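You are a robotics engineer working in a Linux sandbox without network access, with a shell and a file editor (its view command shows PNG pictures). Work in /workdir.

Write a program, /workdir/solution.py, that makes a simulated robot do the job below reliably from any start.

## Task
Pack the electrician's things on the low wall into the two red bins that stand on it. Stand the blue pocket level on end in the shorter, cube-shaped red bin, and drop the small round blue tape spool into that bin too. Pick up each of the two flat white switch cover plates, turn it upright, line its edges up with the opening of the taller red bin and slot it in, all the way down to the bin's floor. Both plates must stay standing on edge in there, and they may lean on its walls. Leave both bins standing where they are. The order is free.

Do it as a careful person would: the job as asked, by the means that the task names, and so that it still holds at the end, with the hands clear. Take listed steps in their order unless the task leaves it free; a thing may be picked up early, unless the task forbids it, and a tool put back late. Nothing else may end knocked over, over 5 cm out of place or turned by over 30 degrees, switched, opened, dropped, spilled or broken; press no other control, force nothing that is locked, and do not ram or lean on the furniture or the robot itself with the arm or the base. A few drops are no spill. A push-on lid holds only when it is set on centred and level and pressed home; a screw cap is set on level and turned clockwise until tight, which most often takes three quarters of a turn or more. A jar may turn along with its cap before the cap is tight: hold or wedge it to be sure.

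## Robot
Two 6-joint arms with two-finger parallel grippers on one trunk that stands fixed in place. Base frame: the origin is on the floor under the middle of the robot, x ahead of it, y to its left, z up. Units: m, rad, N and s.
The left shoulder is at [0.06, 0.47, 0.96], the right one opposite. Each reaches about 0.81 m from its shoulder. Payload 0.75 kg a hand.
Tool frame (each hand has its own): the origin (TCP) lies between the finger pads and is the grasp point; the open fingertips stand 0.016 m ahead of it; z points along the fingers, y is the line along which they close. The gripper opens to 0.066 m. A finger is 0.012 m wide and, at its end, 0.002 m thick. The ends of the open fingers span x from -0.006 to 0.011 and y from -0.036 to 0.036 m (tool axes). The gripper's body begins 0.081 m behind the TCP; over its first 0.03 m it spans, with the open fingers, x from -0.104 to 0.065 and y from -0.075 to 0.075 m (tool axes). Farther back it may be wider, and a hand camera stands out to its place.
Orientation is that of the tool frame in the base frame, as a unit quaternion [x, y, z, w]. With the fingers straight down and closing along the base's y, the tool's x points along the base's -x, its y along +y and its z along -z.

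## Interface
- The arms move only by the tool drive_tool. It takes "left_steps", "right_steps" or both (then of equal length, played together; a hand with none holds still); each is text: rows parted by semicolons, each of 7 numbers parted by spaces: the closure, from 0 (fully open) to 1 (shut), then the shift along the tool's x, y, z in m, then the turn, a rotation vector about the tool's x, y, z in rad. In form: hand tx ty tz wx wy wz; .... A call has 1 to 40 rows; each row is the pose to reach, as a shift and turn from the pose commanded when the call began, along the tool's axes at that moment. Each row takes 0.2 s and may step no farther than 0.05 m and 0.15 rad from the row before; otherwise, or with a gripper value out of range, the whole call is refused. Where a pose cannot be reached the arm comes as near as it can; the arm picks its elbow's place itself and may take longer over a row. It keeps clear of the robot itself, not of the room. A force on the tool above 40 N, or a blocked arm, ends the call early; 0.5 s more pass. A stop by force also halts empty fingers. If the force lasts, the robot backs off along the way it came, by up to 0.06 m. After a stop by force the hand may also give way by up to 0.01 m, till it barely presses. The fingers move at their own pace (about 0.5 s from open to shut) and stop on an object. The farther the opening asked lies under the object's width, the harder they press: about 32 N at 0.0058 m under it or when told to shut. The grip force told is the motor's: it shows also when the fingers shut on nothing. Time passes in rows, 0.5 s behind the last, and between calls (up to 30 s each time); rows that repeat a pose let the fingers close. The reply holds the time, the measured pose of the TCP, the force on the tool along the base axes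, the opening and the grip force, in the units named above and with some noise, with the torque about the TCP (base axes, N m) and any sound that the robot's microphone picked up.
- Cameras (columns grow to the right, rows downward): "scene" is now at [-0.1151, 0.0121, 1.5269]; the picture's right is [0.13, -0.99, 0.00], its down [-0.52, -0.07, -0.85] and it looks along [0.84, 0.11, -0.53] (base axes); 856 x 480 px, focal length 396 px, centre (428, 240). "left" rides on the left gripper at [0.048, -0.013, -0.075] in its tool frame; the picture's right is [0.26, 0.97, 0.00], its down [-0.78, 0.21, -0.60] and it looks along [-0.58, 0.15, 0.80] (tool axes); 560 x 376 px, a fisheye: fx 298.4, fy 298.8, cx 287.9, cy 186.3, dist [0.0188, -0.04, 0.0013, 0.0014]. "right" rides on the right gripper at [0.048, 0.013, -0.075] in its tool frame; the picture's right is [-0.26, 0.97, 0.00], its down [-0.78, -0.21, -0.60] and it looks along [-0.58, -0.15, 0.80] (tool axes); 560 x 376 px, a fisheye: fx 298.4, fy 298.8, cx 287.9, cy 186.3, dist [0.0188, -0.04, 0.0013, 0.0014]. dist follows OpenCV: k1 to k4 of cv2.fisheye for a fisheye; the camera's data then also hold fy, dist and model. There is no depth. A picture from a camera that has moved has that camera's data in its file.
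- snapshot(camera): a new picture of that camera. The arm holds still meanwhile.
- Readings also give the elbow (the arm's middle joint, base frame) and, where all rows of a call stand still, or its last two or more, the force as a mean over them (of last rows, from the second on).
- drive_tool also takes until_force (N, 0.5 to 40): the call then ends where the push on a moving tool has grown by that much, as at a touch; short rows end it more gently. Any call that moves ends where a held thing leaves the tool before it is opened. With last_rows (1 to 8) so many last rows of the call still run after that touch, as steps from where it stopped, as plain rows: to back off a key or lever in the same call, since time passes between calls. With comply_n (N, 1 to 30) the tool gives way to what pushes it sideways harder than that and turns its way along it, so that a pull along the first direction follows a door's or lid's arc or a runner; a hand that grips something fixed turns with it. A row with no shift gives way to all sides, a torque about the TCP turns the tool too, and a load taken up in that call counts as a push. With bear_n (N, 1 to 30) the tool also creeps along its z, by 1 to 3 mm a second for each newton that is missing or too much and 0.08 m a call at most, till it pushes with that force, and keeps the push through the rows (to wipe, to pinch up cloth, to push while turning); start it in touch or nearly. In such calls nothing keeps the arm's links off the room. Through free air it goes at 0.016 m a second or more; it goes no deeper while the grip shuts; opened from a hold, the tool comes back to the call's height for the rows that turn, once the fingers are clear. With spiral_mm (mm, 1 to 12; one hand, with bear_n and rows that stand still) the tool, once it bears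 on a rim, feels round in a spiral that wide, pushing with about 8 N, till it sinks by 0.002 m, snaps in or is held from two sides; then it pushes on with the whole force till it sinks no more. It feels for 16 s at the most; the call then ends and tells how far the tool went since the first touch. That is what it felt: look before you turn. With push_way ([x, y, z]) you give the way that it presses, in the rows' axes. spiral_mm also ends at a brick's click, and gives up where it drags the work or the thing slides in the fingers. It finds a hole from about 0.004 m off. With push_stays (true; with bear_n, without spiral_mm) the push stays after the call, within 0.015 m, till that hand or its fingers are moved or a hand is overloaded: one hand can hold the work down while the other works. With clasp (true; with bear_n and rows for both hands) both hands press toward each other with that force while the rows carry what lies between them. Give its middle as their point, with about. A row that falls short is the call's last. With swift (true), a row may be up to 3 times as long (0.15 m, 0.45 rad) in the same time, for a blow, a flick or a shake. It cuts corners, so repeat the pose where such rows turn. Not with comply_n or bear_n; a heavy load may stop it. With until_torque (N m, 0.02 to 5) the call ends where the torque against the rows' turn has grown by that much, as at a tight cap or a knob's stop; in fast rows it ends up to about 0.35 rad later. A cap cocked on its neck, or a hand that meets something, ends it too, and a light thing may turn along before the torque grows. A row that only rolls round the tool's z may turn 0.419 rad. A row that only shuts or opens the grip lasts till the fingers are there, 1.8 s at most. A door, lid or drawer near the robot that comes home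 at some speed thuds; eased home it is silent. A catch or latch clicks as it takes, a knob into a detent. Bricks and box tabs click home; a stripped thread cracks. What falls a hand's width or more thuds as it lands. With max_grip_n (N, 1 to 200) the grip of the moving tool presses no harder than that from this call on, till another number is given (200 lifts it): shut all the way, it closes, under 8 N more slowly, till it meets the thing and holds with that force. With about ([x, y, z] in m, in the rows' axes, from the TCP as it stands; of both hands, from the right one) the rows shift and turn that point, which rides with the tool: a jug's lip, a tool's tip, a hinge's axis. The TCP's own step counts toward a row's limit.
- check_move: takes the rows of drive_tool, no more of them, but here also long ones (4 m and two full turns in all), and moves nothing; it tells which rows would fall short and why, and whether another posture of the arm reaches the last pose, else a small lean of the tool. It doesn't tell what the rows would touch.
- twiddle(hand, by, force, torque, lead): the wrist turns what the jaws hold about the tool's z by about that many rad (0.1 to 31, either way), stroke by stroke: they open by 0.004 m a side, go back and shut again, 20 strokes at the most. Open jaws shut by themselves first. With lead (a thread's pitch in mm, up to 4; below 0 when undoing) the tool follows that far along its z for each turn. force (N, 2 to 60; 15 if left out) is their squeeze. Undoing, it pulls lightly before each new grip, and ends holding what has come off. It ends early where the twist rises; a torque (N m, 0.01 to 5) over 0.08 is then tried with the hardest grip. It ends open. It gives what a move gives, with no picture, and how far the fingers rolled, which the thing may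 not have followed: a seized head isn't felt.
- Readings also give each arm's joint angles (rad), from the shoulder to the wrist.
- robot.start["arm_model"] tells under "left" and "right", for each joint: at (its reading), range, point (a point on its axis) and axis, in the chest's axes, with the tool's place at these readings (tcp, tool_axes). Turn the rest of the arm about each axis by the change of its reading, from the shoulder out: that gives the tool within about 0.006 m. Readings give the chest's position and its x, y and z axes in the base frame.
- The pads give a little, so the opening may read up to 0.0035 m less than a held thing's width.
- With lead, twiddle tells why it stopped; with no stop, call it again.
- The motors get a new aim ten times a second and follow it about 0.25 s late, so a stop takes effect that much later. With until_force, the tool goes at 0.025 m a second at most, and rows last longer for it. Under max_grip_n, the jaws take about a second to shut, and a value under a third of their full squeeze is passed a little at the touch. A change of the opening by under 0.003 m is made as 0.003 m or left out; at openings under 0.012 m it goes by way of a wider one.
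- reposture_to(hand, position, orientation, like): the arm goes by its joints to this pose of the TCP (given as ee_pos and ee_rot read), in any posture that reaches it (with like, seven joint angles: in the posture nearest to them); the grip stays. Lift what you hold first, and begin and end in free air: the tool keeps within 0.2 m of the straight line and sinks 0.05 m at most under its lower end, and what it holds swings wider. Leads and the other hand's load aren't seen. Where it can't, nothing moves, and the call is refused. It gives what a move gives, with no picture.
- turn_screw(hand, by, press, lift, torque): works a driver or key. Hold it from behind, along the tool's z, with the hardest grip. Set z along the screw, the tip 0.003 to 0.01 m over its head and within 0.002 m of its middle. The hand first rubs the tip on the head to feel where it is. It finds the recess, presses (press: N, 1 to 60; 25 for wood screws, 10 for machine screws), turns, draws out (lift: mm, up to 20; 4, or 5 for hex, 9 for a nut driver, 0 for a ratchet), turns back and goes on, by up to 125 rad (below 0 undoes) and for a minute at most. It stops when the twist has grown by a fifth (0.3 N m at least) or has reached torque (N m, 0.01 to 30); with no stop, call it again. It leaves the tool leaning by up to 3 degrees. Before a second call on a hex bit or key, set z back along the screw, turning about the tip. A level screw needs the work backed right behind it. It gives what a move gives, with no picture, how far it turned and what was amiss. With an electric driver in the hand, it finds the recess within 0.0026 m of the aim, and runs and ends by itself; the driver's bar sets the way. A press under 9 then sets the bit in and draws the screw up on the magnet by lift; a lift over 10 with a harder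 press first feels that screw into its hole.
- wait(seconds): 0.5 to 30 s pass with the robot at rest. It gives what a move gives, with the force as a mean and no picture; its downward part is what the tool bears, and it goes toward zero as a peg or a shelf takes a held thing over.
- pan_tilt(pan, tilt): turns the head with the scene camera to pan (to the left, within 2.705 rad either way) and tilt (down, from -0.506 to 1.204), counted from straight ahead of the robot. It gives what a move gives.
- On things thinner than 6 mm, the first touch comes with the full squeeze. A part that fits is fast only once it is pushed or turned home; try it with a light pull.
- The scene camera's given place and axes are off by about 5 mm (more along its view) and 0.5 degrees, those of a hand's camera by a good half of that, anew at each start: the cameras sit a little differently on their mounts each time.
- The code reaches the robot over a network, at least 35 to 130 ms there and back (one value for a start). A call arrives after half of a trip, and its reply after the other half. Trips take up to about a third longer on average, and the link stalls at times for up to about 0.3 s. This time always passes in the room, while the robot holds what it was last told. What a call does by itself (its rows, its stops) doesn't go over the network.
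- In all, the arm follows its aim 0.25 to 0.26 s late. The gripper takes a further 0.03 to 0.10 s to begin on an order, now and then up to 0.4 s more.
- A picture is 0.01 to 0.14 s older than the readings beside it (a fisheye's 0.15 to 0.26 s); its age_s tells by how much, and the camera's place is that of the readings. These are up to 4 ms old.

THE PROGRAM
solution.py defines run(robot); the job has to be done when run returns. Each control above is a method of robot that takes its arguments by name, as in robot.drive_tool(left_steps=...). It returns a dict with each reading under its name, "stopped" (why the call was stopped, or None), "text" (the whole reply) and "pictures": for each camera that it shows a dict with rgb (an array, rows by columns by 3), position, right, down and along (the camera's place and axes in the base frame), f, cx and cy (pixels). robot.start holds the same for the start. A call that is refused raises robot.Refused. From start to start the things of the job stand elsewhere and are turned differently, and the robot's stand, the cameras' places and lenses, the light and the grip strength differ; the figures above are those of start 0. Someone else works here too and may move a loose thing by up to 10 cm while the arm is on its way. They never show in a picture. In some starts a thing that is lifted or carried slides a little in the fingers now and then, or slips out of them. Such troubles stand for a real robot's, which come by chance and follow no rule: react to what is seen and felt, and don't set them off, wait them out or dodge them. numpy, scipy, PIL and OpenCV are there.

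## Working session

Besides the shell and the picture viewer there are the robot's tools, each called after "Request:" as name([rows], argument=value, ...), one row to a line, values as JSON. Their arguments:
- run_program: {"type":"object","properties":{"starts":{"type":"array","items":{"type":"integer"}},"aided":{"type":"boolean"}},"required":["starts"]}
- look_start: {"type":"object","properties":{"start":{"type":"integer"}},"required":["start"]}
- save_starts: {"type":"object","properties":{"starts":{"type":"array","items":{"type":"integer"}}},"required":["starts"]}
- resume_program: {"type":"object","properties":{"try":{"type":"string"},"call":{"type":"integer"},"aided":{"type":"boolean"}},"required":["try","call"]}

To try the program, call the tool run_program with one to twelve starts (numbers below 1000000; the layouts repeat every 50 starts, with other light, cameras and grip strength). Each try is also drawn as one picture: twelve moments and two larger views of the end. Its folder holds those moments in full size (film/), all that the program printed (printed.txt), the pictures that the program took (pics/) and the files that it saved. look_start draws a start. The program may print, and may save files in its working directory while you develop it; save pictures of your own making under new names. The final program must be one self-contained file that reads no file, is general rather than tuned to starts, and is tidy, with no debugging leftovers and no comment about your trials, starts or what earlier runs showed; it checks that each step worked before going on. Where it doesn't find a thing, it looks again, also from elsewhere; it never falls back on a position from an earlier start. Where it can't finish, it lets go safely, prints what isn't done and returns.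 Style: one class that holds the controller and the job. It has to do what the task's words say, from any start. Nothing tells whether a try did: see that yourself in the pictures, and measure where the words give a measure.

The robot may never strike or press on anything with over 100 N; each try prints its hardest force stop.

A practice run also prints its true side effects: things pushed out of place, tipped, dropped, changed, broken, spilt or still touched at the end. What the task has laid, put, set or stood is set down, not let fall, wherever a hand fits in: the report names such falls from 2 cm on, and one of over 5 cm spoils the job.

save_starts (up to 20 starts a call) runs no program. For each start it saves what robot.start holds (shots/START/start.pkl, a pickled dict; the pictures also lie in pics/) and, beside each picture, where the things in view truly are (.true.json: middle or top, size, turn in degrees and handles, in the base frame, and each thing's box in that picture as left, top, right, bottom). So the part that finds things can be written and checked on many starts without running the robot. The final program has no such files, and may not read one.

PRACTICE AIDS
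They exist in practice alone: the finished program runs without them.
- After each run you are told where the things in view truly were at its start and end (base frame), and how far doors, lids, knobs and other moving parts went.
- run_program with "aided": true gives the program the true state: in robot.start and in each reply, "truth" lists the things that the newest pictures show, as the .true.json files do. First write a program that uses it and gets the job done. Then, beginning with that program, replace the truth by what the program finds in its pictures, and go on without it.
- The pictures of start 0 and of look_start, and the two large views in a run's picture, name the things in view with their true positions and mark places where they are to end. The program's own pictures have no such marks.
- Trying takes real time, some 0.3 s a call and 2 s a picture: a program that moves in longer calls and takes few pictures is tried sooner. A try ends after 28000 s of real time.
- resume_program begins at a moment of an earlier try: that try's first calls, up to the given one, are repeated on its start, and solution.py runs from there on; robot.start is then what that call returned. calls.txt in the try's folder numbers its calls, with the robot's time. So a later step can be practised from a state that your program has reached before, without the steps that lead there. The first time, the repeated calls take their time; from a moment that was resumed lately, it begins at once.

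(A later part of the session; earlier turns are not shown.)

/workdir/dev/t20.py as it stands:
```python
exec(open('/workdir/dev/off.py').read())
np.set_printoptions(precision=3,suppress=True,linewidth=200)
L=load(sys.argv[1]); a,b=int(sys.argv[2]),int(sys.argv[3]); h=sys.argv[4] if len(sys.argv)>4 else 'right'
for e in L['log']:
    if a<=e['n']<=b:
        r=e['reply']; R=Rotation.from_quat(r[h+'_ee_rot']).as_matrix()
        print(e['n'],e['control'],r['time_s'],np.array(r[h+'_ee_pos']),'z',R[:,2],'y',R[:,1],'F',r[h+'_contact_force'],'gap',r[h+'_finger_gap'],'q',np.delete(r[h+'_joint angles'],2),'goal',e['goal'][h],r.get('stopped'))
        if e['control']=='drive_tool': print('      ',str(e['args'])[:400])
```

```bash
cd /workdir/dev; sed -n 1,330p p2_ctrl.py
```

```text
class Packer:
    """The controller and the job."""

    MOUNT = {"scene": slice(0, 6), "left": slice(6, 12), "right": slice(12, 18)}
    JOINTS = {"left": slice(18, 24), "right": slice(24, 30)}
    NAMES = ("wall", "tall bin", "cube bin", "level", "spool", "first plate", "second plate")

    def __init__(self, robot):
        self.robot = robot
        self.reading = robot.start
        self.arms = {hand: self.read_arm(hand) for hand in HANDS}
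        self.angles = {hand: self.read_joints(hand) for hand in HANDS}
        self.things = {name: Record(name=name, model=MODELS.get("plate" if "plate" in name else name),
                                    slot=slice(30 + 6 * k, 36 + 6 * k), pose=None, holder=None,
                                    packed=False, done=False, least=0.45, searches=0,
                                    missed=None, touched=False, was_at=None, lay_at=None, stand=None, inside=None)
                       for k, name in enumerate(self.NAMES)}
        self.wall, self.tall, self.cube, self.level, self.spool, *self.plates = self.things.values()
        spread = [0.005] * 3 + [0.6 * DEG] * 3 + ([0.002, 0.002, 0.004] + [0.35 * DEG] * 3) * 2
        spread += [*JOINT_ERRORS] * 2 + [0] * 6 * len(self.things)
        self.state = np.zeros(len(spread))
        self.covariance = np.diag(np.square(spread))
        self.gains = {}
        self.span, self.clutter = (0.0, 0.0), []
        self.upset = False

    # ------------------------------------------------------------ the arms' geometry

    def read_arm(self, hand):
        model = self.robot.start["arm_model"][hand]
        shoulder, elbow, wrist = (np.array(model["point"][k]) for k in (1, 3, 5))
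        upper, fore = elbow - shoulder, wrist - elbow
        limits, q = np.delete(np.array(model["range"]), 2, 0), np.delete(self.reading[f"{hand}_joint angles"], 2)
        return Record(shoulder=shoulder + np.round(self.reading["chest position"], 3),
                      upper=np.linalg.norm(upper), fore=np.linalg.norm(fore),
                      palm=np.linalg.norm(model["tcp"] - wrist),
                      crook=model["at"][3] - math.acos(unit(upper) @ unit(fore)),
                      sense=model["axis"][0][2], low=limits[:, 0] + 0.02, high=limits[:, 1] - 0.02,
                      aim=None, goal=q, ways=np.zeros(6), trim=np.zeros(6),
                      gap=FULL_GAP, calibrated_at=q, way_out=[], calibrated=False, side=1)

    def read_joints(self, hand):
        """The joint readings, refined by the finer reading of the tool's position."""
        q = np.delete(self.reading[f"{hand}_joint angles"], 2)
        here = self.links(hand, q)[2][:3, 3]
        slope = np.array([self.links(hand, q + 1e-5 * way)[2][:3, 3] - here for way in np.eye(6)]).T * 1e5
        return q + np.linalg.pinv(slope, rcond=0.1) @ (self.reading[f"{hand}_ee_pos"] - here)

    def joints(self, hand):
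        return self.angles[hand]

    def links(self, hand, q):
        """Poses of the upper arm, the forearm and the tool."""
        arm = self.arms[hand]
        upper = frame(arm.shoulder, Z * arm.sense * q[0]) @ spin(Y, q[1] + arm.crook)
        fore = upper @ frame(Z * arm.upper, Y * (q[2] - arm.crook))
        wrist = fore @ frame(Z * arm.fore, Z * arm.sense * q[3]) @ spin(Y, q[4])
        return upper, fore, wrist @ frame(Z * arm.palm, Z * arm.sense * q[5])

    def tool_at(self, hand, q, state=None):
        """Where the tool truly is when the joints read q."""
        return self.links(hand, q + (self.state if state is None else state)[self.JOINTS[hand]])[2]

    def tool(self, hand):
        return self.tool_at(hand, self.joints(hand))

    def postures(self, hand, pose):
        """The joint readings that put the tool at a pose."""
        arm = self.arms[hand]
        wrist = pose[:3, 3] - pose[:3, 2] * arm.palm - arm.shoulder
        cosine = (wrist @ wrist - arm.upper ** 2 - arm.fore ** 2) / (2 * arm.upper * arm.fore)
        if not -0.99 < cosine < math.cos(0.12):
            return []
        bend, heading = math.acos(cosine), heading_of(wrist)
        lean = (math.atan2(math.hypot(wrist[0], wrist[1]), wrist[2])
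                - math.atan2(arm.fore * math.sin(bend), arm.upper + arm.fore * cosine))
        rest = (spin(Z, heading) @ spin(Y, lean + bend))[:3, :3].T @ pose[:3, :3]
        found = []
        for flip in (1, -1):
            q = np.array([arm.sense * heading, lean - arm.crook, bend + arm.crook,
                          arm.sense * math.atan2(flip * rest[1, 2], flip * rest[0, 2]),
                          flip * math.acos(max(-1.0, min(1.0, rest[2, 2]))),
                          arm.sense * math.atan2(flip * rest[2, 1], -flip * rest[2, 0])])
            q -= self.state[self.JOINTS[hand]]
            if np.all(q > arm.low) and np.all(q < arm.high):
                found.append(q)
        return found

    def posture(self, hand, pose, near):
        return min(self.postures(hand, pose), key=lambda q: np.abs(q - near).sum(), default=None)

    def trace(self, hand, poses, start):
        """Joint readings along a path from a posture, or None if the arm can't follow it."""
        path = [start]
        for pose in poses:
            q = self.posture(hand, pose, path[-1])
            if q is None or np.abs(q - path[-1]).max() > 0.7:
                return None
            path.append(q)
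        return path[1:]

    def entry(self, hand, poses):
        """The easiest posture from which the arm can follow a path, with its cost, or None."""
        arm, path = self.arms[hand], subdivided(poses, 0.025, 0.2)
        traces = [self.trace(hand, path, q) for q in self.postures(hand, poses[0])]
        entries = [Record(q=trace[0], cost=max(self.strain(hand, q) for q in trace)) for trace in traces
                   if trace and all(q[2] > arm.crook + 0.3 and self.leeway(hand, q) > 0.05 for q in trace)]
        return min(entries, key=lambda entry: entry.cost, default=None)

    def leeway(self, hand, q):
        """How far the joints are from the ends of their ranges."""
        return min(np.min(q - self.arms[hand].low), np.min(self.arms[hand].high - q))

    def strain(self, hand, q):
        """A cost for postures that are twisted, stretched or near the wrist's dead point."""
        return (0.0004 * abs(q[3]) + 0.0001 * abs(q[5]) + 0.01 * max(0, 0.3 - abs(q[4]))
                + 0.01 * max(0, 0.5 - q[2] + self.arms[hand].crook) + 0.01 * max(0, 0.29 - self.leeway(hand, q)))

    # ------------------------------------------------------------ what stands in the way

    def place(self, thing):
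        return self.tool(thing.holder) @ thing.pose if thing.holder else thing.pose

    def held(self, hand):
        return next((thing for thing in self.things.values() if thing.holder == hand), None)

    def obstacles(self, *but, wall=True):
        bodies = [placed(thing.model.body, thing.pose) for thing in self.things.values()
                  if thing.pose is not None and not thing.holder and thing is not self.wall
                  and not any(thing is other for other in but)]
        if wall:
            bodies.append(placed(WALL, self.wall.pose))
        return joined(bodies + self.clutter)

    def fence_off(self):
        """Keeps the hands away from whatever stands on the wall beyond the job's things."""
        for thing in self.things.values():
            if thing.model and thing.pose is not None and not thing.holder:
                along = placed(thing.model.body, thing.pose).points[:, 1]
                self.span = min(self.span[0], along.min()), max(self.span[1], along.max())
        near = self.wall.pose[0, 3]
        self.clutter = [solid(box((near - 0.01, end + side * start, WALL_TOP),
                                  (near + WALL_WIDTH + 0.01, end + side * 0.5, WALL_TOP + height)), 0.015)
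                        for side, end in zip((-1, 1), self.span) for start, height in ((0.006, 0.075), (0.13, 0.35))]

    # ------------------------------------------------------------ moving

    def lag(self, hand, q, ways):
        """How far the joints come to rest beyond their aim, by weight and by friction."""
        upper, fore, tool = self.links(hand, q)
        out = unit(np.cross(upper[:3, 1], Z))
        wrist = tool[:3, 3] - tool[:3, 2] * self.arms[hand].palm
        elbow_out, wrist_out, tool_out = ((point - upper[:3, 3]) @ out for point in (fore[:3, 3], wrist, tool[:3, 3]))
        at_shoulder = 0.010 * elbow_out + 0.022 * wrist_out + 0.018 * tool_out + 0.005
        at_elbow = 0.008 * (wrist_out + tool_out - 2 * elbow_out)
        sag = np.array([0, at_shoulder, at_elbow, 0, 0.02 * (tool_out - wrist_out), 0])
        return sag - ways * np.array([0.002, 0.68 * at_shoulder, 0.005, 0.003, 0.004, 0.005])

    def aim_for(self, hand, q):
        """The joint aims that bring the arm from its last goal to q."""
        arm = self.arms[hand]
        arm.ways = np.where(np.abs(q - arm.goal) > 0.001, np.sign(q - arm.goal), arm.ways)
        arm.goal = q
        return q + arm.trim - self.lag(hand, q, arm.ways)

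    def order(self, control, **arguments):
        reply = getattr(self.robot, control)(**arguments)
        if "left_ee_pos" in reply:
            self.reading = reply
            self.angles = {hand: self.read_joints(hand) for hand in HANDS}
        return reply

    def drive(self, hand, aims, **options):
        """Sends tool poses as rows, with the opening last asked for."""
        arm = self.arms[hand]
        aims = subdivided([arm.aim] + aims, 0.045, 0.14)[1:]
        for k in range(0, len(aims), 40):
            steps = [inverse(arm.aim) @ aim for aim in aims[k:k + 40]]
            rows = [[1 - arm.gap / FULL_GAP, *step[:3, 3], *turn_of(step)] for step in steps]
            text = "; ".join(" ".join(f"{value:.5f}" for value in row) for row in rows)
            reply = self.order("drive_tool", **{f"{hand}_steps": text}, **options)
            arm.aim = arm.aim @ steps[-1]
            if reply["stopped"]:
                self.lose_aim(hand)
                raise Setback(f"the {hand} arm was stopped: {reply['stopped']}")

    def lose_aim(self, hand):
        """After a stop the arm aims at about where it is."""
        arm = self.arms[hand]
        arm.goal, arm.ways, arm.trim = self.joints(hand), np.zeros(6), np.zeros(6)
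        arm.aim = self.links(hand, arm.goal - self.lag(hand, arm.goal, arm.ways))[2]

    def follow(self, hand, poses, speed=0.08):
        """Moves the tool along straight lines through the poses."""
        arm = self.arms[hand]
        path = subdivided([self.tool_at(hand, arm.goal)] + poses, speed * 0.2, speed * 1.2)
        postures = self.trace(hand, [between(*path[:2], 0.3), *path[1:]], arm.goal)
        if postures is None:
            raise Setback(f"a path is out of the {hand} arm's reach")
        aims = [self.links(hand, self.aim_for(hand, q))[2] for q in postures]
        self.drive(hand, aims + aims[-1:])

    def settle(self, hand, tolerance=0.002):
        """Corrects the aim till the readings are at the goal."""
        arm = self.arms[hand]
        for _ in range(3):
            q = self.joints(hand)
            distance, angle = apart(self.tool_at(hand, q), self.tool_at(hand, arm.goal))
            if distance < tolerance and angle < 8 * tolerance:
                return
            short = np.where(np.abs(arm.goal - q) > 0.002, arm.goal - q, 0)
            onward = short * arm.ways >= 0
            arm.trim = np.clip(arm.trim + np.where(onward, 0.8, 0.4) * short, -0.02, 0.02)
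            arm.ways = np.where(onward | (np.abs(short) < 0.004), arm.ways, -arm.ways)
            self.drive(hand, [self.links(hand, self.aim_for(hand, arm.goal))[2]] * 2)

    def set_gap(self, hand, gap, **options):
        arm = self.arms[hand]
        arm.gap = gap
        self.drive(hand, [arm.aim] * 3, **options)

    def swing(self, hand, q, stride=0.9):
        """Moves by the joints, in stretches short enough to stay on the planned path."""
        arm = self.arms[hand]
        start = arm.goal
        count = max(1, math.ceil(np.max(np.abs(q - start) * [1, 1, 1, 0.7, 1, 0.4]) / stride))
        arm.trim = np.zeros(6)
        for k in range(1, count + 1):
            reached, stop = arm.goal, start + (q - start) * k / count
            aim = self.aim_for(hand, stop)
            pose = self.links(hand, aim)[2]
            try:
                reply = self.order("reposture_to", hand=hand, position=pose[:3, 3].tolist(),
                                   orientation=Rotation.from_matrix(pose[:3, :3]).as_quat().tolist(),
                                   like=np.insert(aim, 2, 0).tolist())
            except self.robot.Refused as refusal:
                arm.goal = reached
                if stride < 0.15:
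                    raise Setback(f"the {hand} arm refused a move: {refusal}") from None
                self.swing(hand, stop, stride / 2.5)
                continue
            arm.aim = pose
            if reply["stopped"]:
                self.lose_aim(hand)
                raise Setback(f"the {hand} arm was stopped: {reply['stopped']}")

    def hops(self, hand, start, goal, point):
        """Ways from start to goal that keep a point of the tool, as seen from above, on the line between."""
        arm = self.arms[hand]

        def spot(q):
            return carried(self.tool_at(hand, q), point)

        def bent(q, target):
            for _ in range(5):
                slope = np.array([spot(q + 1e-4 * way) - spot(q) for way in np.eye(6)[:3]]).T * 1e4
                q = q + np.r_[np.clip(np.linalg.pinv(slope, rcond=0.05) @ (target - spot(q)), -0.3, 0.3), 0, 0, 0]
                q = np.clip(q, np.maximum(arm.low, [-9, -9, arm.crook + 0.3, -9, -9, -9]), arm.high)
            return q

        a, b, found = spot(start), spot(goal), []
        shares = np.linspace(0, 1, max(5, math.ceil(np.abs(goal - start).max() / 0.6) + 2))[1:-1]
        rises = ((0, 2), (0, 1), (0, 0.5), (0.03, 0.5), (0.06, 0.5), (0.1, 0.5))
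        for (up, power), (sets_off, arrives) in itertools.product(rises, ((0, 1), (0.3, 1), (0.2, 0.75))):
            targets = [a + (b - a) * [s, ramp(s, sets_off, arrives), s ** power] + Z * up * math.sin(math.pi * s) ** 0.5
                       for s in shares]
            found.append((0.05 * up + 0.002 * (2 - power),
                          [bent(start + (goal - start) * s, target) for s, target in zip(shares, targets)]))
        return found

    def route(self, hand, start, goal):
        """Postures from start to goal between which the hand and its load stay clear."""
        obstacles, load = self.obstacles(), self.held(hand)
        model = hand_model(hand, round(max(self.arms[hand].gap, self.reading[f"{hand}_finger_gap"]) * 1000))
        if load:
            model = joined([model, placed(load.model.body, load.pose)])

        def room_at(q):
            return clearance(placed(model, self.tool_at(hand, q)), obstacles, 0.04)

        def detours(q):
            shifts = ((0, 0.05), (0, 0.1), (0, 0.16), (0.06, 0.03), (0.06, 0.1), (0.13, 0.06), (0.2, 0.15))
            moved = [(back, up, self.posture(hand, frame((-back, 0, up)) @ self.tool_at(hand, q), q))
                     for back, up in shifts]
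            return [(0.02 * up + 0.04 * back, via) for back, up, via in moved if via is not None]

        @lru_cache(maxsize=None)
        def stretch(a, b):
            a, b = np.array(a), np.array(b)
            count = math.ceil(np.abs(b - a) @ [0.6, 0.6, 0.5, 0.2, 0.3, 0.12] / 0.04) + 2
            return min(room_at(q) for q in np.linspace(a, b, count))

        def rate(vias, _):
            stops = [tuple(q) for q in (start, *vias, goal)]
            return Record(stops=[*vias, goal], clearance=min(map(stretch, stops, stops[1:])))

        first, middle, last = detours(start), detours((start + goal) / 2), detours(goal)
        candidates = [(0, [])] + [(cost, [via]) for cost, via in first + middle + last]
        candidates += [(a + b, [one, two]) for (a, one), (b, two) in itertools.product(first, last)]
        if load and np.abs(goal - start).max() > 0.25:
            candidates = [(cost + 0.012, vias) for cost, vias in candidates] + self.hops(hand, start, goal, load.pose[:3, 3])
        enough = min(0.035, room_at(start), room_at(goal))
        best = best_of(candidates, rate, enough, min(0.012, enough - 0.004))
        if not best:
            raise Setback(f"no clear way for the {hand} arm")
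        return best.stops

    def travel(self, hand, q):
        for stop in self.route(hand, self.arms[hand].goal, q):
            self.swing(hand, stop)

    def parking(self, hand):
        y = self.arms[hand].shoulder[1]
        return self.postures(hand, frame((0.27, y + math.copysign(0.08, y), 1.16)) @ pointing(0, 0))[0]

    # ------------------------------------------------------------ the filter

    def put(self, thing, pose, spread, holder=None):
        """Starts a thing's estimate afresh, in the base frame or in that of the hand that holds it."""
        thing.pose, thing.holder = pose, holder
        self.covariance[thing.slot] = self.covariance[:, thing.slot] = 0
        self.blur(thing.slot, spread)

    def blur(self, slot, spread):
        self.covariance[slot, slot] += np.diag(np.square(spread))

    def doubt(self, thing, shift, turn):
        """Allows that a thing on the wall has slid and turned."""
        self.blur(thing.slot, [shift, shift, 0, 0, 0, turn])
```

```bash
cd /workdir/dev; sed -n 330,620p p2_ctrl.py
```

```text
    def distrust(self, hand):
        """Has an arm calibrated anew, from other viewpoints."""
        slot, arm = self.JOINTS[hand], self.arms[hand]
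        self.covariance[slot] = self.covariance[:, slot] = 0
        self.blur(slot, JOINT_ERRORS)
        self.blur(self.MOUNT["scene"], [0.002] * 3 + [0.2 * DEG] * 3)
        for thing in self.loose():
            self.doubt(thing, 0.003, 2 * DEG)
        arm.calibrated, arm.side = False, -arm.side

    @staticmethod
    def corrected(thing, state):
        """A thing's pose with its part of a state; held things turn about the grip."""
        error = state[thing.slot]
        pivot = np.zeros(3) if thing.holder else thing.pose[:3, 3]
        return frame(pivot + error[:3], error[3:]) @ frame(-pivot) @ thing.pose

    def poses_in(self, view, state):
        """The camera's pose and the things' poses that a state stands for."""
        tools = {hand: self.tool_at(hand, view.joints[hand], state) for hand in HANDS}
        mount = state[self.MOUNT[view.camera]]
        camera = tools.get(view.camera, np.eye(4)) @ view.mount @ frame(mount[:3], mount[3:])
        return [camera] + [tools.get(thing.holder, np.eye(4)) @ self.corrected(thing, state)
                           for thing in self.things.values() if thing.pose is not None]

    def take(self, camera):
        """A new picture, in colours set by the wall's wood, with the robot's own parts masked."""
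        self.order("wait", seconds=0.5)
        picture = self.order("snapshot", camera=camera)["pictures"][camera]
        told = frame(picture["position"])
        told[:3, :3] = Rotation.from_matrix(np.array([picture[k] for k in ("right", "down", "along")]).T).as_matrix()
        joints = {hand: self.joints(hand) for hand in HANDS}
        lens = Record(focal=np.array([picture["f"], picture.get("fy", picture["f"])]),
                      centre=np.array([picture["cx"], picture["cy"]]) - 0.5, dist=picture.get("dist"))
        mount = told if camera == "scene" else inverse(self.links(camera, joints[camera])[2]) @ told
        view = Record(camera=camera, lens=lens, mount=mount, joints=joints, image=picture["rgb"].astype(np.float32))
        pose = self.poses_in(view, self.state)[0]
        height, width = view.image.shape[:2]
        grid = np.dstack(np.meshgrid(np.arange(1.5, width, 4), np.arange(1.5, height, 4)))
        rays = rays_of(lens, pose, grid.reshape(-1, 2))
        covered = np.zeros(len(rays), bool)
        for hand in HANDS:
            upper, fore, tool = self.links(hand, joints[hand] + self.state[self.JOINTS[hand]])
            parts = [placed(fingers_model(round(self.reading[f"{hand}_finger_gap"] * 1000)), tool)]
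            if hand != camera:
                parts += [placed(palm_model(hand), tool), placed(LINK, fore), placed(LINK, upper)]
            covered |= np.isfinite(first_hit(joined(parts), pose[:3, 3], rays, 0.003 if hand == camera else 0.005))
        if lens.dist is not None:
            covered |= rays @ pose[:3, 2] < math.cos(1.0)
        view.free = cv2.resize(1 - covered.reshape(grid.shape[:2]).astype(np.float32), (width, height))
        if self.wall.pose is not None:
            self.balance(view, pose)
        return view

    def balance(self, view, camera):
        along = camera[1, 3] * (view.camera != "scene") + np.linspace(-0.35, 0.35, 100)
        spots = carried(self.wall.pose, np.array([[x, y, 0] for x in (0.035, 0.06, 0.085) for y in along]))
        pixels = project(view.lens, camera, spots)[None]
        rgb = sampled(view.image, pixels)[sampled(view.free, pixels) > 0.99] + 1
        wood = rgb[(rgb[:, 0] > 1.25 * rgb[:, 2]) & (rgb[:, 0] < 1.45 * rgb[:, 1]) & (rgb[:, 1] > 25)]
        if len(wood) > 40 and camera[2, 3] > WALL_TOP + 0.08:
            self.gains[view.camera] = WOOD / np.median(wood, axis=0)
        view.image *= np.asarray(self.gains.get(view.camera, 1), np.float32)

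    def outline(self, view, camera, thing, pose, others):
        """The points of a thing's outline that the picture should show, with pixels and normals."""
        eye = camera[:3, 3]
        if thing is self.wall:
            edge = inverse(pose) @ [*eye, 1]
            along = edge[1] + np.tan(np.linspace(-1.2, 1.2, 80)) * math.hypot(edge[0], edge[2])
            points = carried(pose, np.outer(along[(np.abs(along) < 0.7) & (edge[0] < -0.012) & (edge[2] > 0)], Y))
            ways, inward = np.tile(Y, (len(points), 1)), X + Z
        else:
            parts = [silhouette(eye, carried(pose, skin), view.lens.focal[0]) for skin in skins_in(view, thing.model)]
            if len(parts) == 2:
                for k, (points, ways) in enumerate(list(parts)):
                    alone = np.isinf(first_hit(placed(thing.model.hulls[1 - k], pose), eye, unit(points - eye), 0.0004))
                    parts[k] = points[alone], ways[alone]
            points, ways = (np.vstack(part) for part in zip(*parts))
            inward = pose[:3, 3] - points
        pixels = project(view.lens, camera, points)
        normals = unit(project(view.lens, camera, points + ways * 1e-4) - pixels)[:, ::-1] * [1, -1]
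        normals *= -np.sign(np.sum(normals * (project(view.lens, camera, points + inward * 1e-3) - pixels), 1))[:, None]
        shown = (points - eye) @ camera[:3, 2] > 0.02
        if thing.model is MODELS["plate"] and not thing.holder:
            shown &= unit(eye - pose[:3, 3])[2] > 0.35
        if shown.any():
            shown &= sampled(view.free, pixels[:, None] + normals[:, None] * [[-3], [3]]).min(1) > 0.99
            for body in others:
                hit = first_hit(body, eye, unit(points - eye), 0.001)
                shown &= hit > np.linalg.norm(points - eye, axis=1) - 0.004
        return points[shown], pixels[shown], normals[shown]

    def fit(self, view, only=None):
        """Fits the outlines to a picture; gives the new state and how well each thing matches."""
        known = [thing for thing in self.things.values() if thing.pose is not None]
        values, vectors = np.linalg.eigh(self.covariance)
        root = (vectors * np.sqrt(np.maximum(values, 0)))[:, values > 1e-12]
        before = np.array(self.poses_in(view, self.state))
        steps = [np.array(self.poses_in(view, self.state + 1e-3 * way)) @ np.linalg.inv(before) for way in root.T]
        twists = np.array([np.column_stack([s[:, :3, 3], s[:, [2, 0, 1], [1, 2, 0]]]) for s in steps]).T * 1e3
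        amounts, dropped = np.zeros(root.shape[1]), set()
        for stage, widest in enumerate((45, 30, 20, 12, 7, 4, 3, 3)):
            camera, *poses = self.poses_in(view, self.state + root @ amounts)
            bodies = [thing.model and placed(thing.model.body, pose) for thing, pose in zip(known, poses)]
            if camera[2, 3] < WALL_TOP + 0.01:
                bodies[0] = placed(WALL, poses[0])
            slopes, misses, weights, noises, reaches, report = [], [], [], [], [], {}
            for k, (thing, pose) in enumerate(zip(known, poses)):
                if not any(thing is other for other in only) if only else thing.packed and thing is not self.level:
                    continue
                others = [body for j, body in enumerate(bodies) if j != k and body
                          and (j * k == 0 or apart(pose, poses[j])[0] < 0.4)]
                points, pixels, normals = self.outline(view, camera, thing, pose, others)
                report[thing.name] = Record(match=0.0, worst=0.0, shown=0, pixels=pixels, found=pixels[:0])
                if len(points) < 4:
                    continue
                pull = np.column_stack([np.sum((project(view.lens, camera, points + 1e-5 * axis) - pixels) * normals, 1)
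                                        for axis in (X, Y, Z)]) * 1e5
                slope = np.hstack([pull, np.cross(points, pull)]) @ (twists[:, k + 1] - twists[:, 0])
                reach = round(np.clip(2.5 * np.linalg.norm(slope, axis=1).max() + 2, 3, widest))
                miss, plain, lit = find_edges(view, pixels, normals, thing.model.colour if thing.model else "wall", reach)
                noise = np.hypot(0.45, 0.0005 * np.linalg.norm(pull, axis=1))
                good = plain > 0.3
                report[thing.name] = verdict(good * np.exp(-0.5 * (miss / (1.5 * noise)) ** 2), lit | good, unit(pull) @ pose[:3, :2])
                report[thing.name].pixels, report[thing.name].found = pixels, (pixels + normals * miss[:, None])[good]
                if stage == 6 and report[thing.name].match < 0.3:
                    dropped.add(thing.name)
                if thing.name not in dropped:
                    slopes.append(slope[good])
                    misses.append(miss[good] + slope[good] @ amounts)
                    weights.append(plain[good] * min(0.35, 16 / len(points)))
                    noises.append(noise[good])
                    reaches.append(np.full(good.sum(), reach))
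            information = np.eye(len(amounts))
            if not slopes:
                amounts = 0 * amounts
                break
            slope, miss, weight, noise, reach = map(np.concatenate, (slopes, misses, weights, noises, reaches))
            for narrowing in (2, 4, 6, 8):
                scale = np.maximum(reach / narrowing, noise)
                trust = weight / scale ** 2 / (1 + ((miss - slope @ amounts) / (2 * scale)) ** 2) ** 2
                information = np.eye(len(amounts)) + slope.T @ (slope * trust[:, None])
                amounts = np.linalg.solve(information, slope.T @ (trust * miss))
        return Record(state=self.state + root @ amounts, covariance=root @ np.linalg.solve(information, root.T),
                      report=report, surprise=amounts @ amounts)

    def absorb(self, view):
        """Takes what a picture tells into the filter."""
        for hand, arm in self.arms.items():
            moved = min(1.0, np.abs(view.joints[hand] - arm.calibrated_at).max())
            self.blur(self.JOINTS[hand], np.array([0.05, 0.08, 0.1, 0.2, 0.2, 0.2]) * DEG * math.sqrt(moved))
            arm.calibrated_at = view.joints[hand]
        result = self.fit(view)
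        self.state, self.covariance = result.state, result.covariance
        for thing in (thing for thing in self.things.values() if thing.pose is not None):
            thing.pose = self.corrected(thing, self.state)
            self.state[thing.slot] = 0
            if thing.packed and thing is not self.level and self.tall.pose is not None:
                thing.pose = self.tall.pose @ thing.inside
            elif thing is not self.wall and not thing.holder:
                self.doubt(thing, 0.0003, 0.2 * DEG)
        return view

    def sight_fingers(self, hand):
        """Finds how a hand's camera sits on its mount, from where it shows the open fingers."""
        view, slot = self.take(hand), self.MOUNT[hand]
        view.free[:] = 1
        points, ways = [], []
        for side, k in itertools.product((-1, 1), (0, 2, 3)):
            a, b = (FINGER_OUTLINE[k:k + 2] + Y * self.reading[f"{hand}_finger_gap"] / 2) * [1, side, 1]
            points += list(np.linspace(a, b, 12)[1:-1])
            ways += [side * unit(a - b)] * 10
        points, ways = np.array(points), np.array(ways)

        def pixels_at(error, shift=0.0):
            return project(view.lens, view.mount @ frame(error[:3], error[3:]), points + shift * ways)

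        error, prior = np.zeros(6), np.linalg.inv(self.covariance[slot, slot])
        for reach in (25, 20, 12, 8, 5, 3):
            pixels = pixels_at(error)
            normals = unit(pixels_at(error, 1e-4) - pixels)[:, ::-1] * [1, -1]
            miss, plain, _ = find_edges(view, pixels, normals, "dark", reach)
            slope = np.array([np.sum((pixels_at(error + 1e-6 * way) - pixels) * normals, 1) for way in np.eye(6)]).T * 1e6
            miss += slope @ error
            for scale in (reach, reach / 3, reach / 5):
                trust = 0.2 * (plain > 0.2) / scale ** 2 / (1 + ((miss - slope @ error) / scale) ** 2) ** 2
                information = prior + slope.T @ (slope * trust[:, None])
                error = np.linalg.solve(information, slope.T @ (trust * miss))
        if np.mean((plain > 0.2) & (np.abs(miss - slope @ error) < 1)) > 0.7:
            self.state[slot], self.covariance[slot, slot] = error, np.linalg.inv(information)

    def look(self, camera):
        return self.absorb(self.take(camera))

    def trial(self, view, thing, pose, spread):
        """Starts a thing afresh at a pose; tells how well the picture bears that out, and the pose fitted."""
        self.put(thing, pose, spread, thing.holder)
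        result = self.fit(view, [thing])
        seen = result.report[thing.name]
        seen.score = seen.match * seen.shown / (seen.shown + 10) - 0.002 * result.surprise
        seen.pose = self.corrected(thing, result.state)
        return seen

    def choose(self, view, thing, poses, spread):
        """Starts a thing afresh at whichever of some poses the picture bears out best."""
        best = max((self.trial(view, thing, pose, spread) for pose in poses), key=lambda trial: trial.score)
        self.put(thing, best.pose, spread, thing.holder)
        return best

    # ------------------------------------------------------------ finding things

    def find_wall(self, view):
        """The wall's near edge, where its white face meets its darker top."""
        camera = self.poses_in(view, self.state)[0]
        xs, ys = np.arange(0.35, 0.8, 0.002), np.linspace(-0.4, 0.4, 81)
        spots = np.array([[x, y, WALL_TOP] for x in xs for y in ys])
        bright = np.median(sampled(view.image, project(view.lens, camera, spots).reshape(len(xs), -1, 2)).sum(-1), 1)
        edge = xs[np.argmin(gaussian_filter1d(bright, 1.5, order=1))]
        self.put(self.wall, frame((edge, 0, WALL_TOP)), [0.008, 0, 0, 0, 0, 0])
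        self.balance(view, camera)

    def sightings(self, view, model):
        """Poses on the wall at which a model covers a blot of its colour, best first."""
        camera = self.poses_in(view, self.state)[0]
        likely = likeness(model.colour, view.image)
        if model.colour == "pale":
            likely *= ramp(view.image.sum(-1), 270, 360)
        middle, height = self.wall.pose[0, 3] + WALL_WIDTH / 2, WALL_TOP + model.size[2] / 2
        yaws = [0] if model is MODELS["spool"] else np.arange(0, 90 if model is MODELS["cube bin"] else 180, 10) * DEG
        found = []
        for y, yaw in itertools.product(np.arange(-0.75, 0.76, 0.05), yaws):
            pose = frame((middle, y, height), Z * yaw)
            sight = carried(inverse(camera), pose[:3, 3])
            if unit(sight)[2] < 0.65:
                continue
            outline = project(view.lens, camera, carried(pose, np.vstack(skins_in(view, model))))
            scores, shifts = blot_match(likely, outline, 22 if view.camera == "scene" else 50)
            if scores.max() < 0.4:
                continue
            rays = rays_of(view.lens, camera, project(view.lens, camera, pose[None, :3, 3]) + shifts)
            spots = camera[:3, 3] + rays * (height - camera[2, 3]) / rays[:, 2:]
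            scores[(np.abs(spots[:, 0] - middle) > WALL_WIDTH / 2) | (np.abs(spots[:, 1] - y) > 0.028)] = 0
            k = np.argmax(scores)
            score = scores[k]
            if model.colour == "pale":
                slot = carried(frame(spots[k], Z * yaw), np.outer([-0.007, 0, 0.007], X))
                score += 0.15 * (1 - sampled(likely, project(view.lens, camera, slot)[None]).mean()) - 0.1
            if score > 0.4:
                found.append((score, frame(spots[k], Z * yaw)))
        return sorted(found, key=lambda pair: -pair[0])

    def offers(self, view, thing, spread):
        """A thing's likeliest places in a picture, each with a score."""
        spots, found = [], []
        for score, pose in self.sightings(view, thing.model):
            if len(spots) < 5 and all(apart(pose, other)[0] > 0.025 for _, other in spots):
                spots.append((score, pose))
        spots += [(0.4, other.was_at) for other in self.loose() if other.model is thing.model and other.was_at is not None]
        for (score, pose), turn in itertools.product(spots, (0, 90 * DEG) if thing is self.tall else (0,)):
            trial = self.trial(view, thing, pose @ spin(Z, turn), spread)
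            if trial.score > (0.35 if score > 0.4 else 0.5):
                found.append((trial.score + score, trial.pose))
        thing.pose = None
        return found

    def taken(self, thing, pose):
        """Whether a place belongs to another thing that looks like this one."""
        body = placed(thing.model.body, pose)
        return any(apart(pose, other.pose)[0] < {"red": 0.08, "pale": 0.06, "blue": 0.03}[thing.model.colour]
                   or thing.model.colour == "blue" and clearance(body, placed(other.model.body, other.pose)) < -0.004
                   for other in self.things.values()
                   if other.model and other.model.colour == thing.model.colour and other.pose is not None
                   and not other.holder)

    def find(self, view, wanted):
        """Finds things anew in a picture; gives those that aren't there."""
        spread = [0.007, 0.005, 0, 0, 0, 5 * DEG]
        for thing in wanted:
            thing.pose = thing.holder = None
        for colour in ("red", "blue", "pale"):
            group = [thing for thing in wanted if thing.model.colour == colour]
            kinds = {id(thing.model): thing for thing in group}
            offers = {kind: self.offers(view, thing, spread) for kind, thing in kinds.items()}
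            ranked = [(*offer, thing) for thing in group for offer in offers[id(thing.model)]]
            for _, pose, thing in sorted(ranked, key=lambda offer: -offer[0]):
                if thing.pose is None and not self.taken(thing, pose):
                    self.put(thing, pose, spread)
        self.absorb(view)
        return [thing for thing in wanted if thing.pose is None]
```

```bash
cd /workdir/dev; cat show.sh; ls ../runs/026_start77 | head -30; grep -n "v4[0-9]\|v5[0-9]" ../runs/026_start77/debug.txt | cut -c1-220 | head -70
```

```text
#!/bin/bash
# events of a run
for d in "$@"; do echo "=== $d"; grep -E "Setback|SHOWN|DISTRUST|STOP|RECONS|SOUND|Trace|Error|File|SPOOL|SLOTTED|TRUTH|release|calls|None|AUDIT|Not done|REFUSED|LEVEL" /workdir/runs/$d/debug.txt | cut -c1-${W:-200}; done
calls.txt
debug.txt
film
film.png
log.pkl
pics
printed.txt
solution.py
v03_scene.jpg
v04_left.jpg
v05_left.jpg
v07_scene.jpg
v08_left.jpg
v09_left.jpg
v10_left.jpg
v11_left.jpg
v12_left.jpg
v13_scene.jpg
v14_left.jpg
v15_left.jpg
v16_left.jpg
v17_left.jpg
v18_left.jpg
v19_left.jpg
v20_left.jpg
v21_left.jpg
v22_left.jpg
v23_left.jpg
v24_right.jpg
v25_right.jpg
68: v40 c166 scene sur 1 wall 0.99/30; tall 0.89/53 (0,6,1,1°); cube 0.79/38 (-0,8,0,1°); leve 0.76/22 (2,9,-0,-62°); firs 0.67/31 (-1,4,-0,-0°); seco 0.74/22 (-1,4,-0,0°);
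69: v41 c169 scene sur 1 wall 0.99/29; tall 0.91/53 (0,6,1,0°); cube 0.80/38 (-1,8,0,1°); leve 0.77/22 (2,9,-0,-55°); firs 0.77/28 (-1,4,-0,-0°); seco 0.83/20 (-1,5,-0,0°);
71: v42 c173 scene sur 0 wall 0.99/28; tall 0.93/53 (1,6,1,0°); cube 0.78/38 (-1,8,0,1°); leve 0.72/23 (2,9,-0,-47°); firs 0.91/18 (-1,4,-0,-0°); seco 0.89/22 (-1,5,-1,0°);
73: v43 c179 right sur 8 tall 0.88/126 (1,5,1,0°); cube 0.56/45 (-1,8,0,0°); leve 0.60/25 (2,8,-0,-52°); seco 0.98/53 (1,3,-0,-2°);
76:   RECONSIDER v44 second plate 0.38/0.20/53 False moved 0 mm 0°
78: v45 c189 scene sur 1 wall 0.99/37; tall 0.97/45 (1,5,1,0°); cube 0.78/38 (-1,8,0,0°); leve 0.76/22 (2,9,-0,-46°); firs 0.95/31 (-1,4,-0,-0°); seco 0.96/29 (-2,6,-0,-1°);
80: v46 c195 right sur 1 tall 0.02/127 (3,17,1,4°); cube 0.59/45 (-2,8,0,0°); leve 0.61/25 (-2,9,-1,19°); seco 1.00/52 (1,4,-1,-0°);
83:   RECONSIDER v47 second plate 0.35/0.12/51 False moved 0 mm 0°
85: v48 c205 scene sur 1 wall 0.99/38; tall 0.94/47 (-0,6,0,-2°); cube 0.78/38 (-2,8,0,0°); leve 0.62/22 (-2,8,-1,19°); firs 0.96/31 (-2,4,-0,-0°); seco 0.99/28 (-2,6,-0,-1°);
87: v49 c211 right sur 2 tall 0.91/127 (-0,6,0,-0°); cube 0.54/44 (-2,8,0,-0°); leve 0.65/24 (-3,9,-1,19°); seco 1.00/52 (1,5,-0,0°);
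90:   RECONSIDER v50 second plate 0.48/0.31/51 False moved 0 mm 0°
92: v51 c221 scene sur 1 wall 0.99/38; tall 0.92/46 (-0,6,0,-1°); cube 0.78/38 (-2,8,0,-0°); leve 0.62/23 (-3,9,-1,19°); firs 0.95/31 (-2,4,-0,0°); seco 0.98/28 (-2,6,-1,-0°);
94: v52 c227 right sur 3 tall 0.29/125 (3,20,0,0°); cube 0.46/44 (-2,8,0,-0°); leve 0.61/24 (-3,9,-1,19°); seco 1.00/52 (0,6,-0,-0°);
97:   RECONSIDER v53 second plate 0.53/0.35/52 False moved 0 mm 0°
99: v54 c237 scene sur 1 wall 0.99/38; tall 0.92/47 (-1,6,1,-1°); cube 0.79/38 (-2,8,0,-0°); leve 0.59/23 (-3,9,-1,19°); firs 0.96/31 (-2,4,-0,0°); seco 0.99/28 (-2,6,0,-0°);
101: v55 c243 right sur 5 tall 0.94/112 (-2,5,0,-0°); cube 0.58/44 (-2,8,0,-0°); leve 0.65/16 (-3,9,-1,19°); firs 0.99/25 (-2,4,-0,0°); seco 0.91/51 (-1,4,-1,1°);
104:   RECONSIDER v56 second plate 0.70/0.58/49 False moved 0 mm 0°
105: v56 c249 right sur 2 cube 0.68/56 (-2,8,0,-0°); leve 0.62/32 (-3,9,-1,19°); seco 0.59/49 (-3,5,-2,3°);
106: v57 c251 scene sur 1 wall 0.99/39; tall 0.90/47 (-2,6,0,-0°); cube 0.79/38 (-2,8,0,-0°); leve 0.62/23 (-3,9,-1,19°); firs 0.96/31 (-2,4,-0,0°); seco 0.99/28 (-2,6,-1,-1°);
107: v58 c255 right sur 1 cube 0.67/57 (-2,8,0,-0°); leve 0.69/31 (-3,9,-1,19°); seco 0.97/52 (-2,6,-2,1°);
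108: v59 c259 right sur 9 tall 0.95/40 (-3,5,1,0°); cube 0.81/57 (-2,8,0,-0°); leve 0.67/32 (-3,9,-1,19°); seco 0.98/52 (-2,6,-1,-1°);
```

```bash
cd /workdir/dev; ls ../runs/026_start77/ | tail -70 | tr '\n' ' '; ls ../runs/026_start77/pics | sed -n '40,60p'; sed -n 72,104p ../runs/026_start77/debug.txt | cut -c1-200
```

```text
v14_left.jpg v15_left.jpg v16_left.jpg v17_left.jpg v18_left.jpg v19_left.jpg v20_left.jpg v21_left.jpg v22_left.jpg v23_left.jpg v24_right.jpg v25_right.jpg v26_right.jpg v27_right.jpg v28_right.jpg v29_right.jpg v30_right.jpg v31_right.jpg v32_right.jpg v33_right.jpg v34_right.jpg v35_right.jpg v36_right.jpg v37_right.jpg v38_right.jpg v39_scene.jpg v40_scene.jpg v41_scene.jpg v42_scene.jpg v43_right.jpg v45_scene.jpg v46_right.jpg v48_scene.jpg v49_right.jpg v51_scene.jpg v52_right.jpg v54_scene.jpg v55_right.jpg v56_right.jpg v57_scene.jpg v58_right.jpg v59_right.jpg v60_right.jpg v61_right.jpg v62_right.jpg v63_right.jpg v64_right.jpg v65_right.jpg v66_right.jpg v67_right.jpg v68_right.jpg v69_right.jpg v70_right.jpg v71_right.jpg v72_right.jpg v73_right.jpg v74_right.jpg v75_right.jpg v76_right.jpg v77_right.jpg v78_scene.jpg v79_scene.jpg v80_scene.jpg v81_scene.jpg v82_right.jpg v83_right.jpg v84_scene.jpg v85_right.jpg v86_right.jpg v87_right.jpg 089_left.png
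092_left.json
092_left.png
096_left.json
096_left.png
102_left.json
102_left.png
109_left.json
109_left.png
114_left.json
114_left.png
126_left.json
126_left.png
133_right.json
133_right.png
136_right.json
136_right.png
140_right.json
140_right.png
143_right.json
143_right.png
   ROUTE [(536, -208, 911), (544, -209, 944), (553, -210, 957), (561, -210, 968), (569, -211, 976)]
 v43 c179 right sur 8 tall 0.88/126 (1,5,1,0°); cube 0.56/45 (-1,8,0,0°); leve 0.60/25 (2,8,-0,-52°); seco 0.98/53 (1,3,-0,-2°);
  PLAN tall bin 0.5s ('cl 0.0048', array([0.56, 0.56, 0.88, 0.59, 0.74, 2.59]), (array([ 0.   , -0.002, -0.14 ]), 0.038, 8), 'hold 54')
   ROUTE [(571, -211, 975), (577, -165, 1053), (584, -118, 1079), (591, -71, 1091), (597, -25, 1080)]
   RECONSIDER v44 second plate 0.38/0.20/53 False moved 0 mm 0°
Setback: the second plate has turned in the fingers
 v45 c189 scene sur 1 wall 0.99/37; tall 0.97/45 (1,5,1,0°); cube 0.78/38 (-1,8,0,0°); leve 0.76/22 (2,9,-0,-46°); firs 0.95/31 (-1,4,-0,-0°); seco 0.96/29 (-2,6,-0,-1°);
   ROUTE [(597, -24, 1079), (590, -71, 1078), (583, -117, 1067), (576, -164, 1041), (568, -211, 976)]
 v46 c195 right sur 1 tall 0.02/127 (3,17,1,4°); cube 0.59/45 (-2,8,0,0°); leve 0.61/25 (-2,9,-1,19°); seco 1.00/52 (1,4,-1,-0°);
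  PLAN tall bin 0.4s ('cl 0.0054', array([0.56, 0.55, 0.9 , 0.6 , 0.72, 2.59]), (array([ 0.   , -0.002, -0.14 ]), 0.038, 8), 'hold 55')
   ROUTE [(569, -211, 977), (576, -164, 1054), (583, -118, 1080), (590, -71, 1091), (597, -25, 1080)]
   RECONSIDER v47 second plate 0.35/0.12/51 False moved 0 mm 0°
Setback: the second plate has turned in the fingers
 v48 c205 scene sur 1 wall 0.99/38; tall 0.94/47 (-0,6,0,-2°); cube 0.78/38 (-2,8,0,0°); leve 0.62/22 (-2,8,-1,19°); firs 0.96/31 (-2,4,-0,-0°); seco 0.99/28 (-2,6,-0,-1°);
   ROUTE [(597, -25, 1080), (590, -25, 1112), (582, -81, 1107), (575, -151, 1074), (568, -221, 976)]
 v49 c211 right sur 2 tall 0.91/127 (-0,6,0,-0°); cube 0.54/44 (-2,8,0,-0°); leve 0.65/24 (-3,9,-1,19°); seco 1.00/52 (1,5,-0,0°);
  PLAN tall bin 0.3s ('cl 0.0053', array([0.57, 0.46, 1.05, 0.54, 0.62, 2.66]), (array([ 0.   , -0.002, -0.14 ]), 0.038, 8), 'hold 55')
   ROUTE [(568, -221, 977), (574, -175, 1053), (580, -129, 1080), (587, -83, 1091), (593, -37, 1080)]
   RECONSIDER v50 second plate 0.48/0.31/51 False moved 0 mm 0°
Setback: the second plate has turned in the fingers
 v51 c221 scene sur 1 wall 0.99/38; tall 0.92/46 (-0,6,0,-1°); cube 0.78/38 (-2,8,0,-0°); leve 0.62/23 (-3,9,-1,19°); firs 0.95/31 (-2,4,-0,0°); seco 0.98/28 (-2,6,-1,-0°);
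   ROUTE [(592, -38, 1080), (586, -84, 1079), (580, -130, 1067), (574, -175, 1041), (568, -221, 977)]
 v52 c227 right sur 3 tall 0.29/125 (3,20,0,0°); cube 0.46/44 (-2,8,0,-0°); leve 0.61/24 (-3,9,-1,19°); seco 1.00/52 (0,6,-0,-0°);
  PLAN tall bin 0.3s ('cl 0.0054', array([0.57, 0.46, 1.05, 0.53, 0.61, 2.68]), (array([ 0.   , -0.002, -0.14 ]), 0.038, 8), 'hold 55')
   ROUTE [(567, -221, 977), (574, -175, 1054), (580, -129, 1080), (586, -83, 1091), (593, -37, 1080)]
   RECONSIDER v53 second plate 0.53/0.35/52 False moved 0 mm 0°
Setback: the second plate has turned in the fingers
 v54 c237 scene sur 1 wall 0.99/38; tall 0.92/47 (-1,6,1,-1°); cube 0.79/38 (-2,8,0,-0°); leve 0.59/23 (-3,9,-1,19°); firs 0.96/31 (-2,4,-0,0°); seco 0.99/28 (-2,6,0,-0°);
   ROUTE [(592, -37, 1079), (586, -37, 1112), (580, -94, 1107), (574, -165, 1074), (568, -236, 977)]
 v55 c243 right sur 5 tall 0.94/112 (-2,5,0,-0°); cube 0.58/44 (-2,8,0,-0°); leve 0.65/16 (-3,9,-1,19°); firs 0.99/25 (-2,4,-0,0°); seco 0.91/51 (-1,4,-1,1°);
  PLAN tall bin 0.5s ('cl 0.0055', array([0.55, 0.41, 1.13, 0.57, 0.59, 2.63]), (array([ 0.   , -0.002, -0.14 ]), 0.038, 8), 'hold 55')
   ROUTE [(566, -237, 975), (572, -191, 1053), (577, -144, 1079), (582, -98, 1091), (588, -52, 1080)]
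   RECONSIDER v56 second plate 0.70/0.58/49 False moved 0 mm 0°
```

```bash
cd /workdir/dev; R=../runs/026_start77; ls $R/pics/*.png | sed -n '44,62p'; python t20.py 026_start77 178 200 right | cut -c1-200
```

```text
../runs/026_start77/pics/196_scene.png
../runs/026_start77/pics/200_scene.png
../runs/026_start77/pics/206_right.png
../runs/026_start77/pics/213_right.png
../runs/026_start77/pics/217_scene.png
../runs/026_start77/pics/223_right.png
../runs/026_start77/pics/230_right.png
../runs/026_start77/pics/234_scene.png
../runs/026_start77/pics/240_right.png
../runs/026_start77/pics/247_right.png
../runs/026_start77/pics/251_scene.png
../runs/026_start77/pics/257_right.png
../runs/026_start77/pics/263_right.png
../runs/026_start77/pics/268_scene.png
../runs/026_start77/pics/274_right.png
../runs/026_start77/pics/280_right.png
../runs/026_start77/pics/283_scene.png
../runs/026_start77/pics/287_right.png
../runs/026_start77/pics/291_right.png
178 wait 207.7 [ 0.554 -0.239  1.024] z [ 0.613  0.65  -0.45 ] y [ 0.685 -0.721 -0.109] F [-13.4, -2.7, 0.3] gap 0.0044 q [0.265 0.188 1.829 1.408 0.492 1.607] goal [0.264 0.192 1.825 1.409 0.497 1.60
180 reposture_to 209.7 [ 0.56  -0.197  1.098] z [ 0.583  0.717 -0.381] y [ 0.75  -0.655 -0.085] F [1.0, 1.2, -7.5] gap 0.0044 q [0.326 0.185 1.623 1.211 0.553 1.843] goal [0.328 0.186 1.615 1.203 0.55
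181 reposture_to 210.8 [ 0.569 -0.151  1.127] z [ 0.536  0.75  -0.387] y [ 0.789 -0.609 -0.086] F [-15.3, -6.3, -5.9] gap 0.0044 q [0.398 0.271 1.395 1.    0.614 2.094] goal [0.399 0.277 1.386 0.998 0
182 reposture_to 211.8 [ 0.579 -0.103  1.141] z [ 0.505  0.758 -0.413] y [ 0.804 -0.587 -0.094] F [-17.5, -8.6, -7.0] gap 0.0044 q [0.476 0.393 1.147 0.789 0.67  2.351] goal [0.476 0.399 1.138 0.792 0
183 reposture_to 212.9 [ 0.587 -0.055  1.131] z [ 0.493  0.741 -0.456] y [ 0.799 -0.593 -0.101] F [-21.2, -12.2, -9.3] gap 0.0044 q [0.557 0.552 0.892 0.586 0.73  2.588] goal [0.557 0.558 0.88  0.587 
184 wait 213.9 [ 0.588 -0.054  1.131] z [ 0.493  0.74  -0.458] y [ 0.799 -0.593 -0.098] F [-20.5, -13.0, -8.9] gap 0.0044 q [0.557 0.553 0.888 0.583 0.731 2.59 ] goal [0.557 0.558 0.88  0.587 0.737 2.
186 wait 215.8 [ 0.588 -0.054  1.131] z [ 0.493  0.74  -0.458] y [ 0.799 -0.593 -0.098] F [-17.9, -11.0, -7.5] gap 0.0044 q [0.557 0.555 0.887 0.583 0.731 2.592] goal [0.557 0.558 0.88  0.587 0.737 2.
187 pan_tilt 216.9 [ 0.588 -0.054  1.131] z [ 0.493  0.74  -0.458] y [ 0.799 -0.593 -0.098] F [-15.6, -10.7, -6.0] gap 0.0044 q [0.557 0.555 0.887 0.583 0.731 2.592] goal [0.557 0.558 0.88  0.587 0.73
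188 wait 218.0 [ 0.588 -0.054  1.131] z [ 0.493  0.74  -0.458] y [ 0.799 -0.593 -0.098] F [-14.3, -9.6, -5.2] gap 0.0044 q [0.559 0.555 0.885 0.583 0.731 2.592] goal [0.557 0.558 0.88  0.587 0.737 2.5
190 reposture_to 220.2 [ 0.58  -0.101  1.13 ] z [ 0.498  0.753 -0.43 ] y [ 0.807 -0.584 -0.09 ] F [21.0, 10.1, 5.0] gap 0.0044 q [0.478 0.41  1.145 0.782 0.674 2.346] goal [0.477 0.409 1.147 0.786 0.6
191 reposture_to 221.3 [ 0.571 -0.149  1.117] z [ 0.521  0.748 -0.411] y [ 0.793 -0.602 -0.091] F [19.0, 8.1, 3.0] gap 0.0044 q [0.4   0.29  1.386 0.981 0.627 2.107] goal [0.399 0.288 1.393 0.986 0.62
192 reposture_to 222.3 [ 0.56  -0.195  1.09 ] z [ 0.57   0.715 -0.404] y [ 0.758 -0.648 -0.079] F [18.0, 5.8, 0.5] gap 0.0044 q [0.328 0.199 1.613 1.173 0.565 1.866] goal [0.327 0.197 1.619 1.185 0.56
193 reposture_to 223.3 [ 0.553 -0.239  1.026] z [ 0.605  0.656 -0.451] y [ 0.699 -0.709 -0.094] F [16.9, 4.2, -2.4] gap 0.0044 q [0.262 0.185 1.824 1.391 0.506 1.602] goal [0.26  0.185 1.824 1.385 0.5
194 wait 224.3 [ 0.553 -0.24   1.026] z [ 0.607  0.655 -0.45 ] y [ 0.695 -0.712 -0.099] F [14.4, 4.4, -4.5] gap 0.0044 q [0.262 0.185 1.826 1.389 0.506 1.609] goal [0.26  0.185 1.824 1.385 0.511 1.621
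196 reposture_to 226.4 [ 0.558 -0.197  1.1  ] z [ 0.579  0.719 -0.385] y [ 0.754 -0.652 -0.084] F [1.3, 1.4, -6.9] gap 0.0044 q [0.326 0.176 1.625 1.194 0.56  1.859] goal [0.328 0.179 1.616 1.188 0.56
197 reposture_to 227.4 [ 0.568 -0.151  1.129] z [ 0.538  0.749 -0.387] y [ 0.789 -0.609 -0.081] F [-15.6, -6.4, -5.0] gap 0.0044 q [0.4   0.264 1.401 0.997 0.611 2.094] goal [0.4   0.27  1.392 0.992 0
198 reposture_to 228.4 [ 0.577 -0.104  1.141] z [ 0.507  0.758 -0.41 ] y [ 0.805 -0.587 -0.089] F [-17.0, -9.0, -7.2] gap 0.0044 q [0.476 0.384 1.164 0.799 0.661 2.335] goal [0.477 0.39  1.152 0.796 0
199 reposture_to 229.5 [ 0.587 -0.056  1.131] z [ 0.496  0.741 -0.452] y [ 0.795 -0.597 -0.108] F [-20.5, -12.4, -8.8] gap 0.0044 q [0.557 0.541 0.913 0.595 0.716 2.588] goal [0.556 0.546 0.904 0.599 
200 wait 230.5 [ 0.587 -0.056  1.132] z [ 0.497  0.74  -0.454] y [ 0.795 -0.598 -0.106] F [-19.6, -12.5, -8.1] gap 0.0044 q [0.557 0.543 0.908 0.592 0.717 2.59 ] goal [0.556 0.546 0.904 0.599 0.72  2.
```

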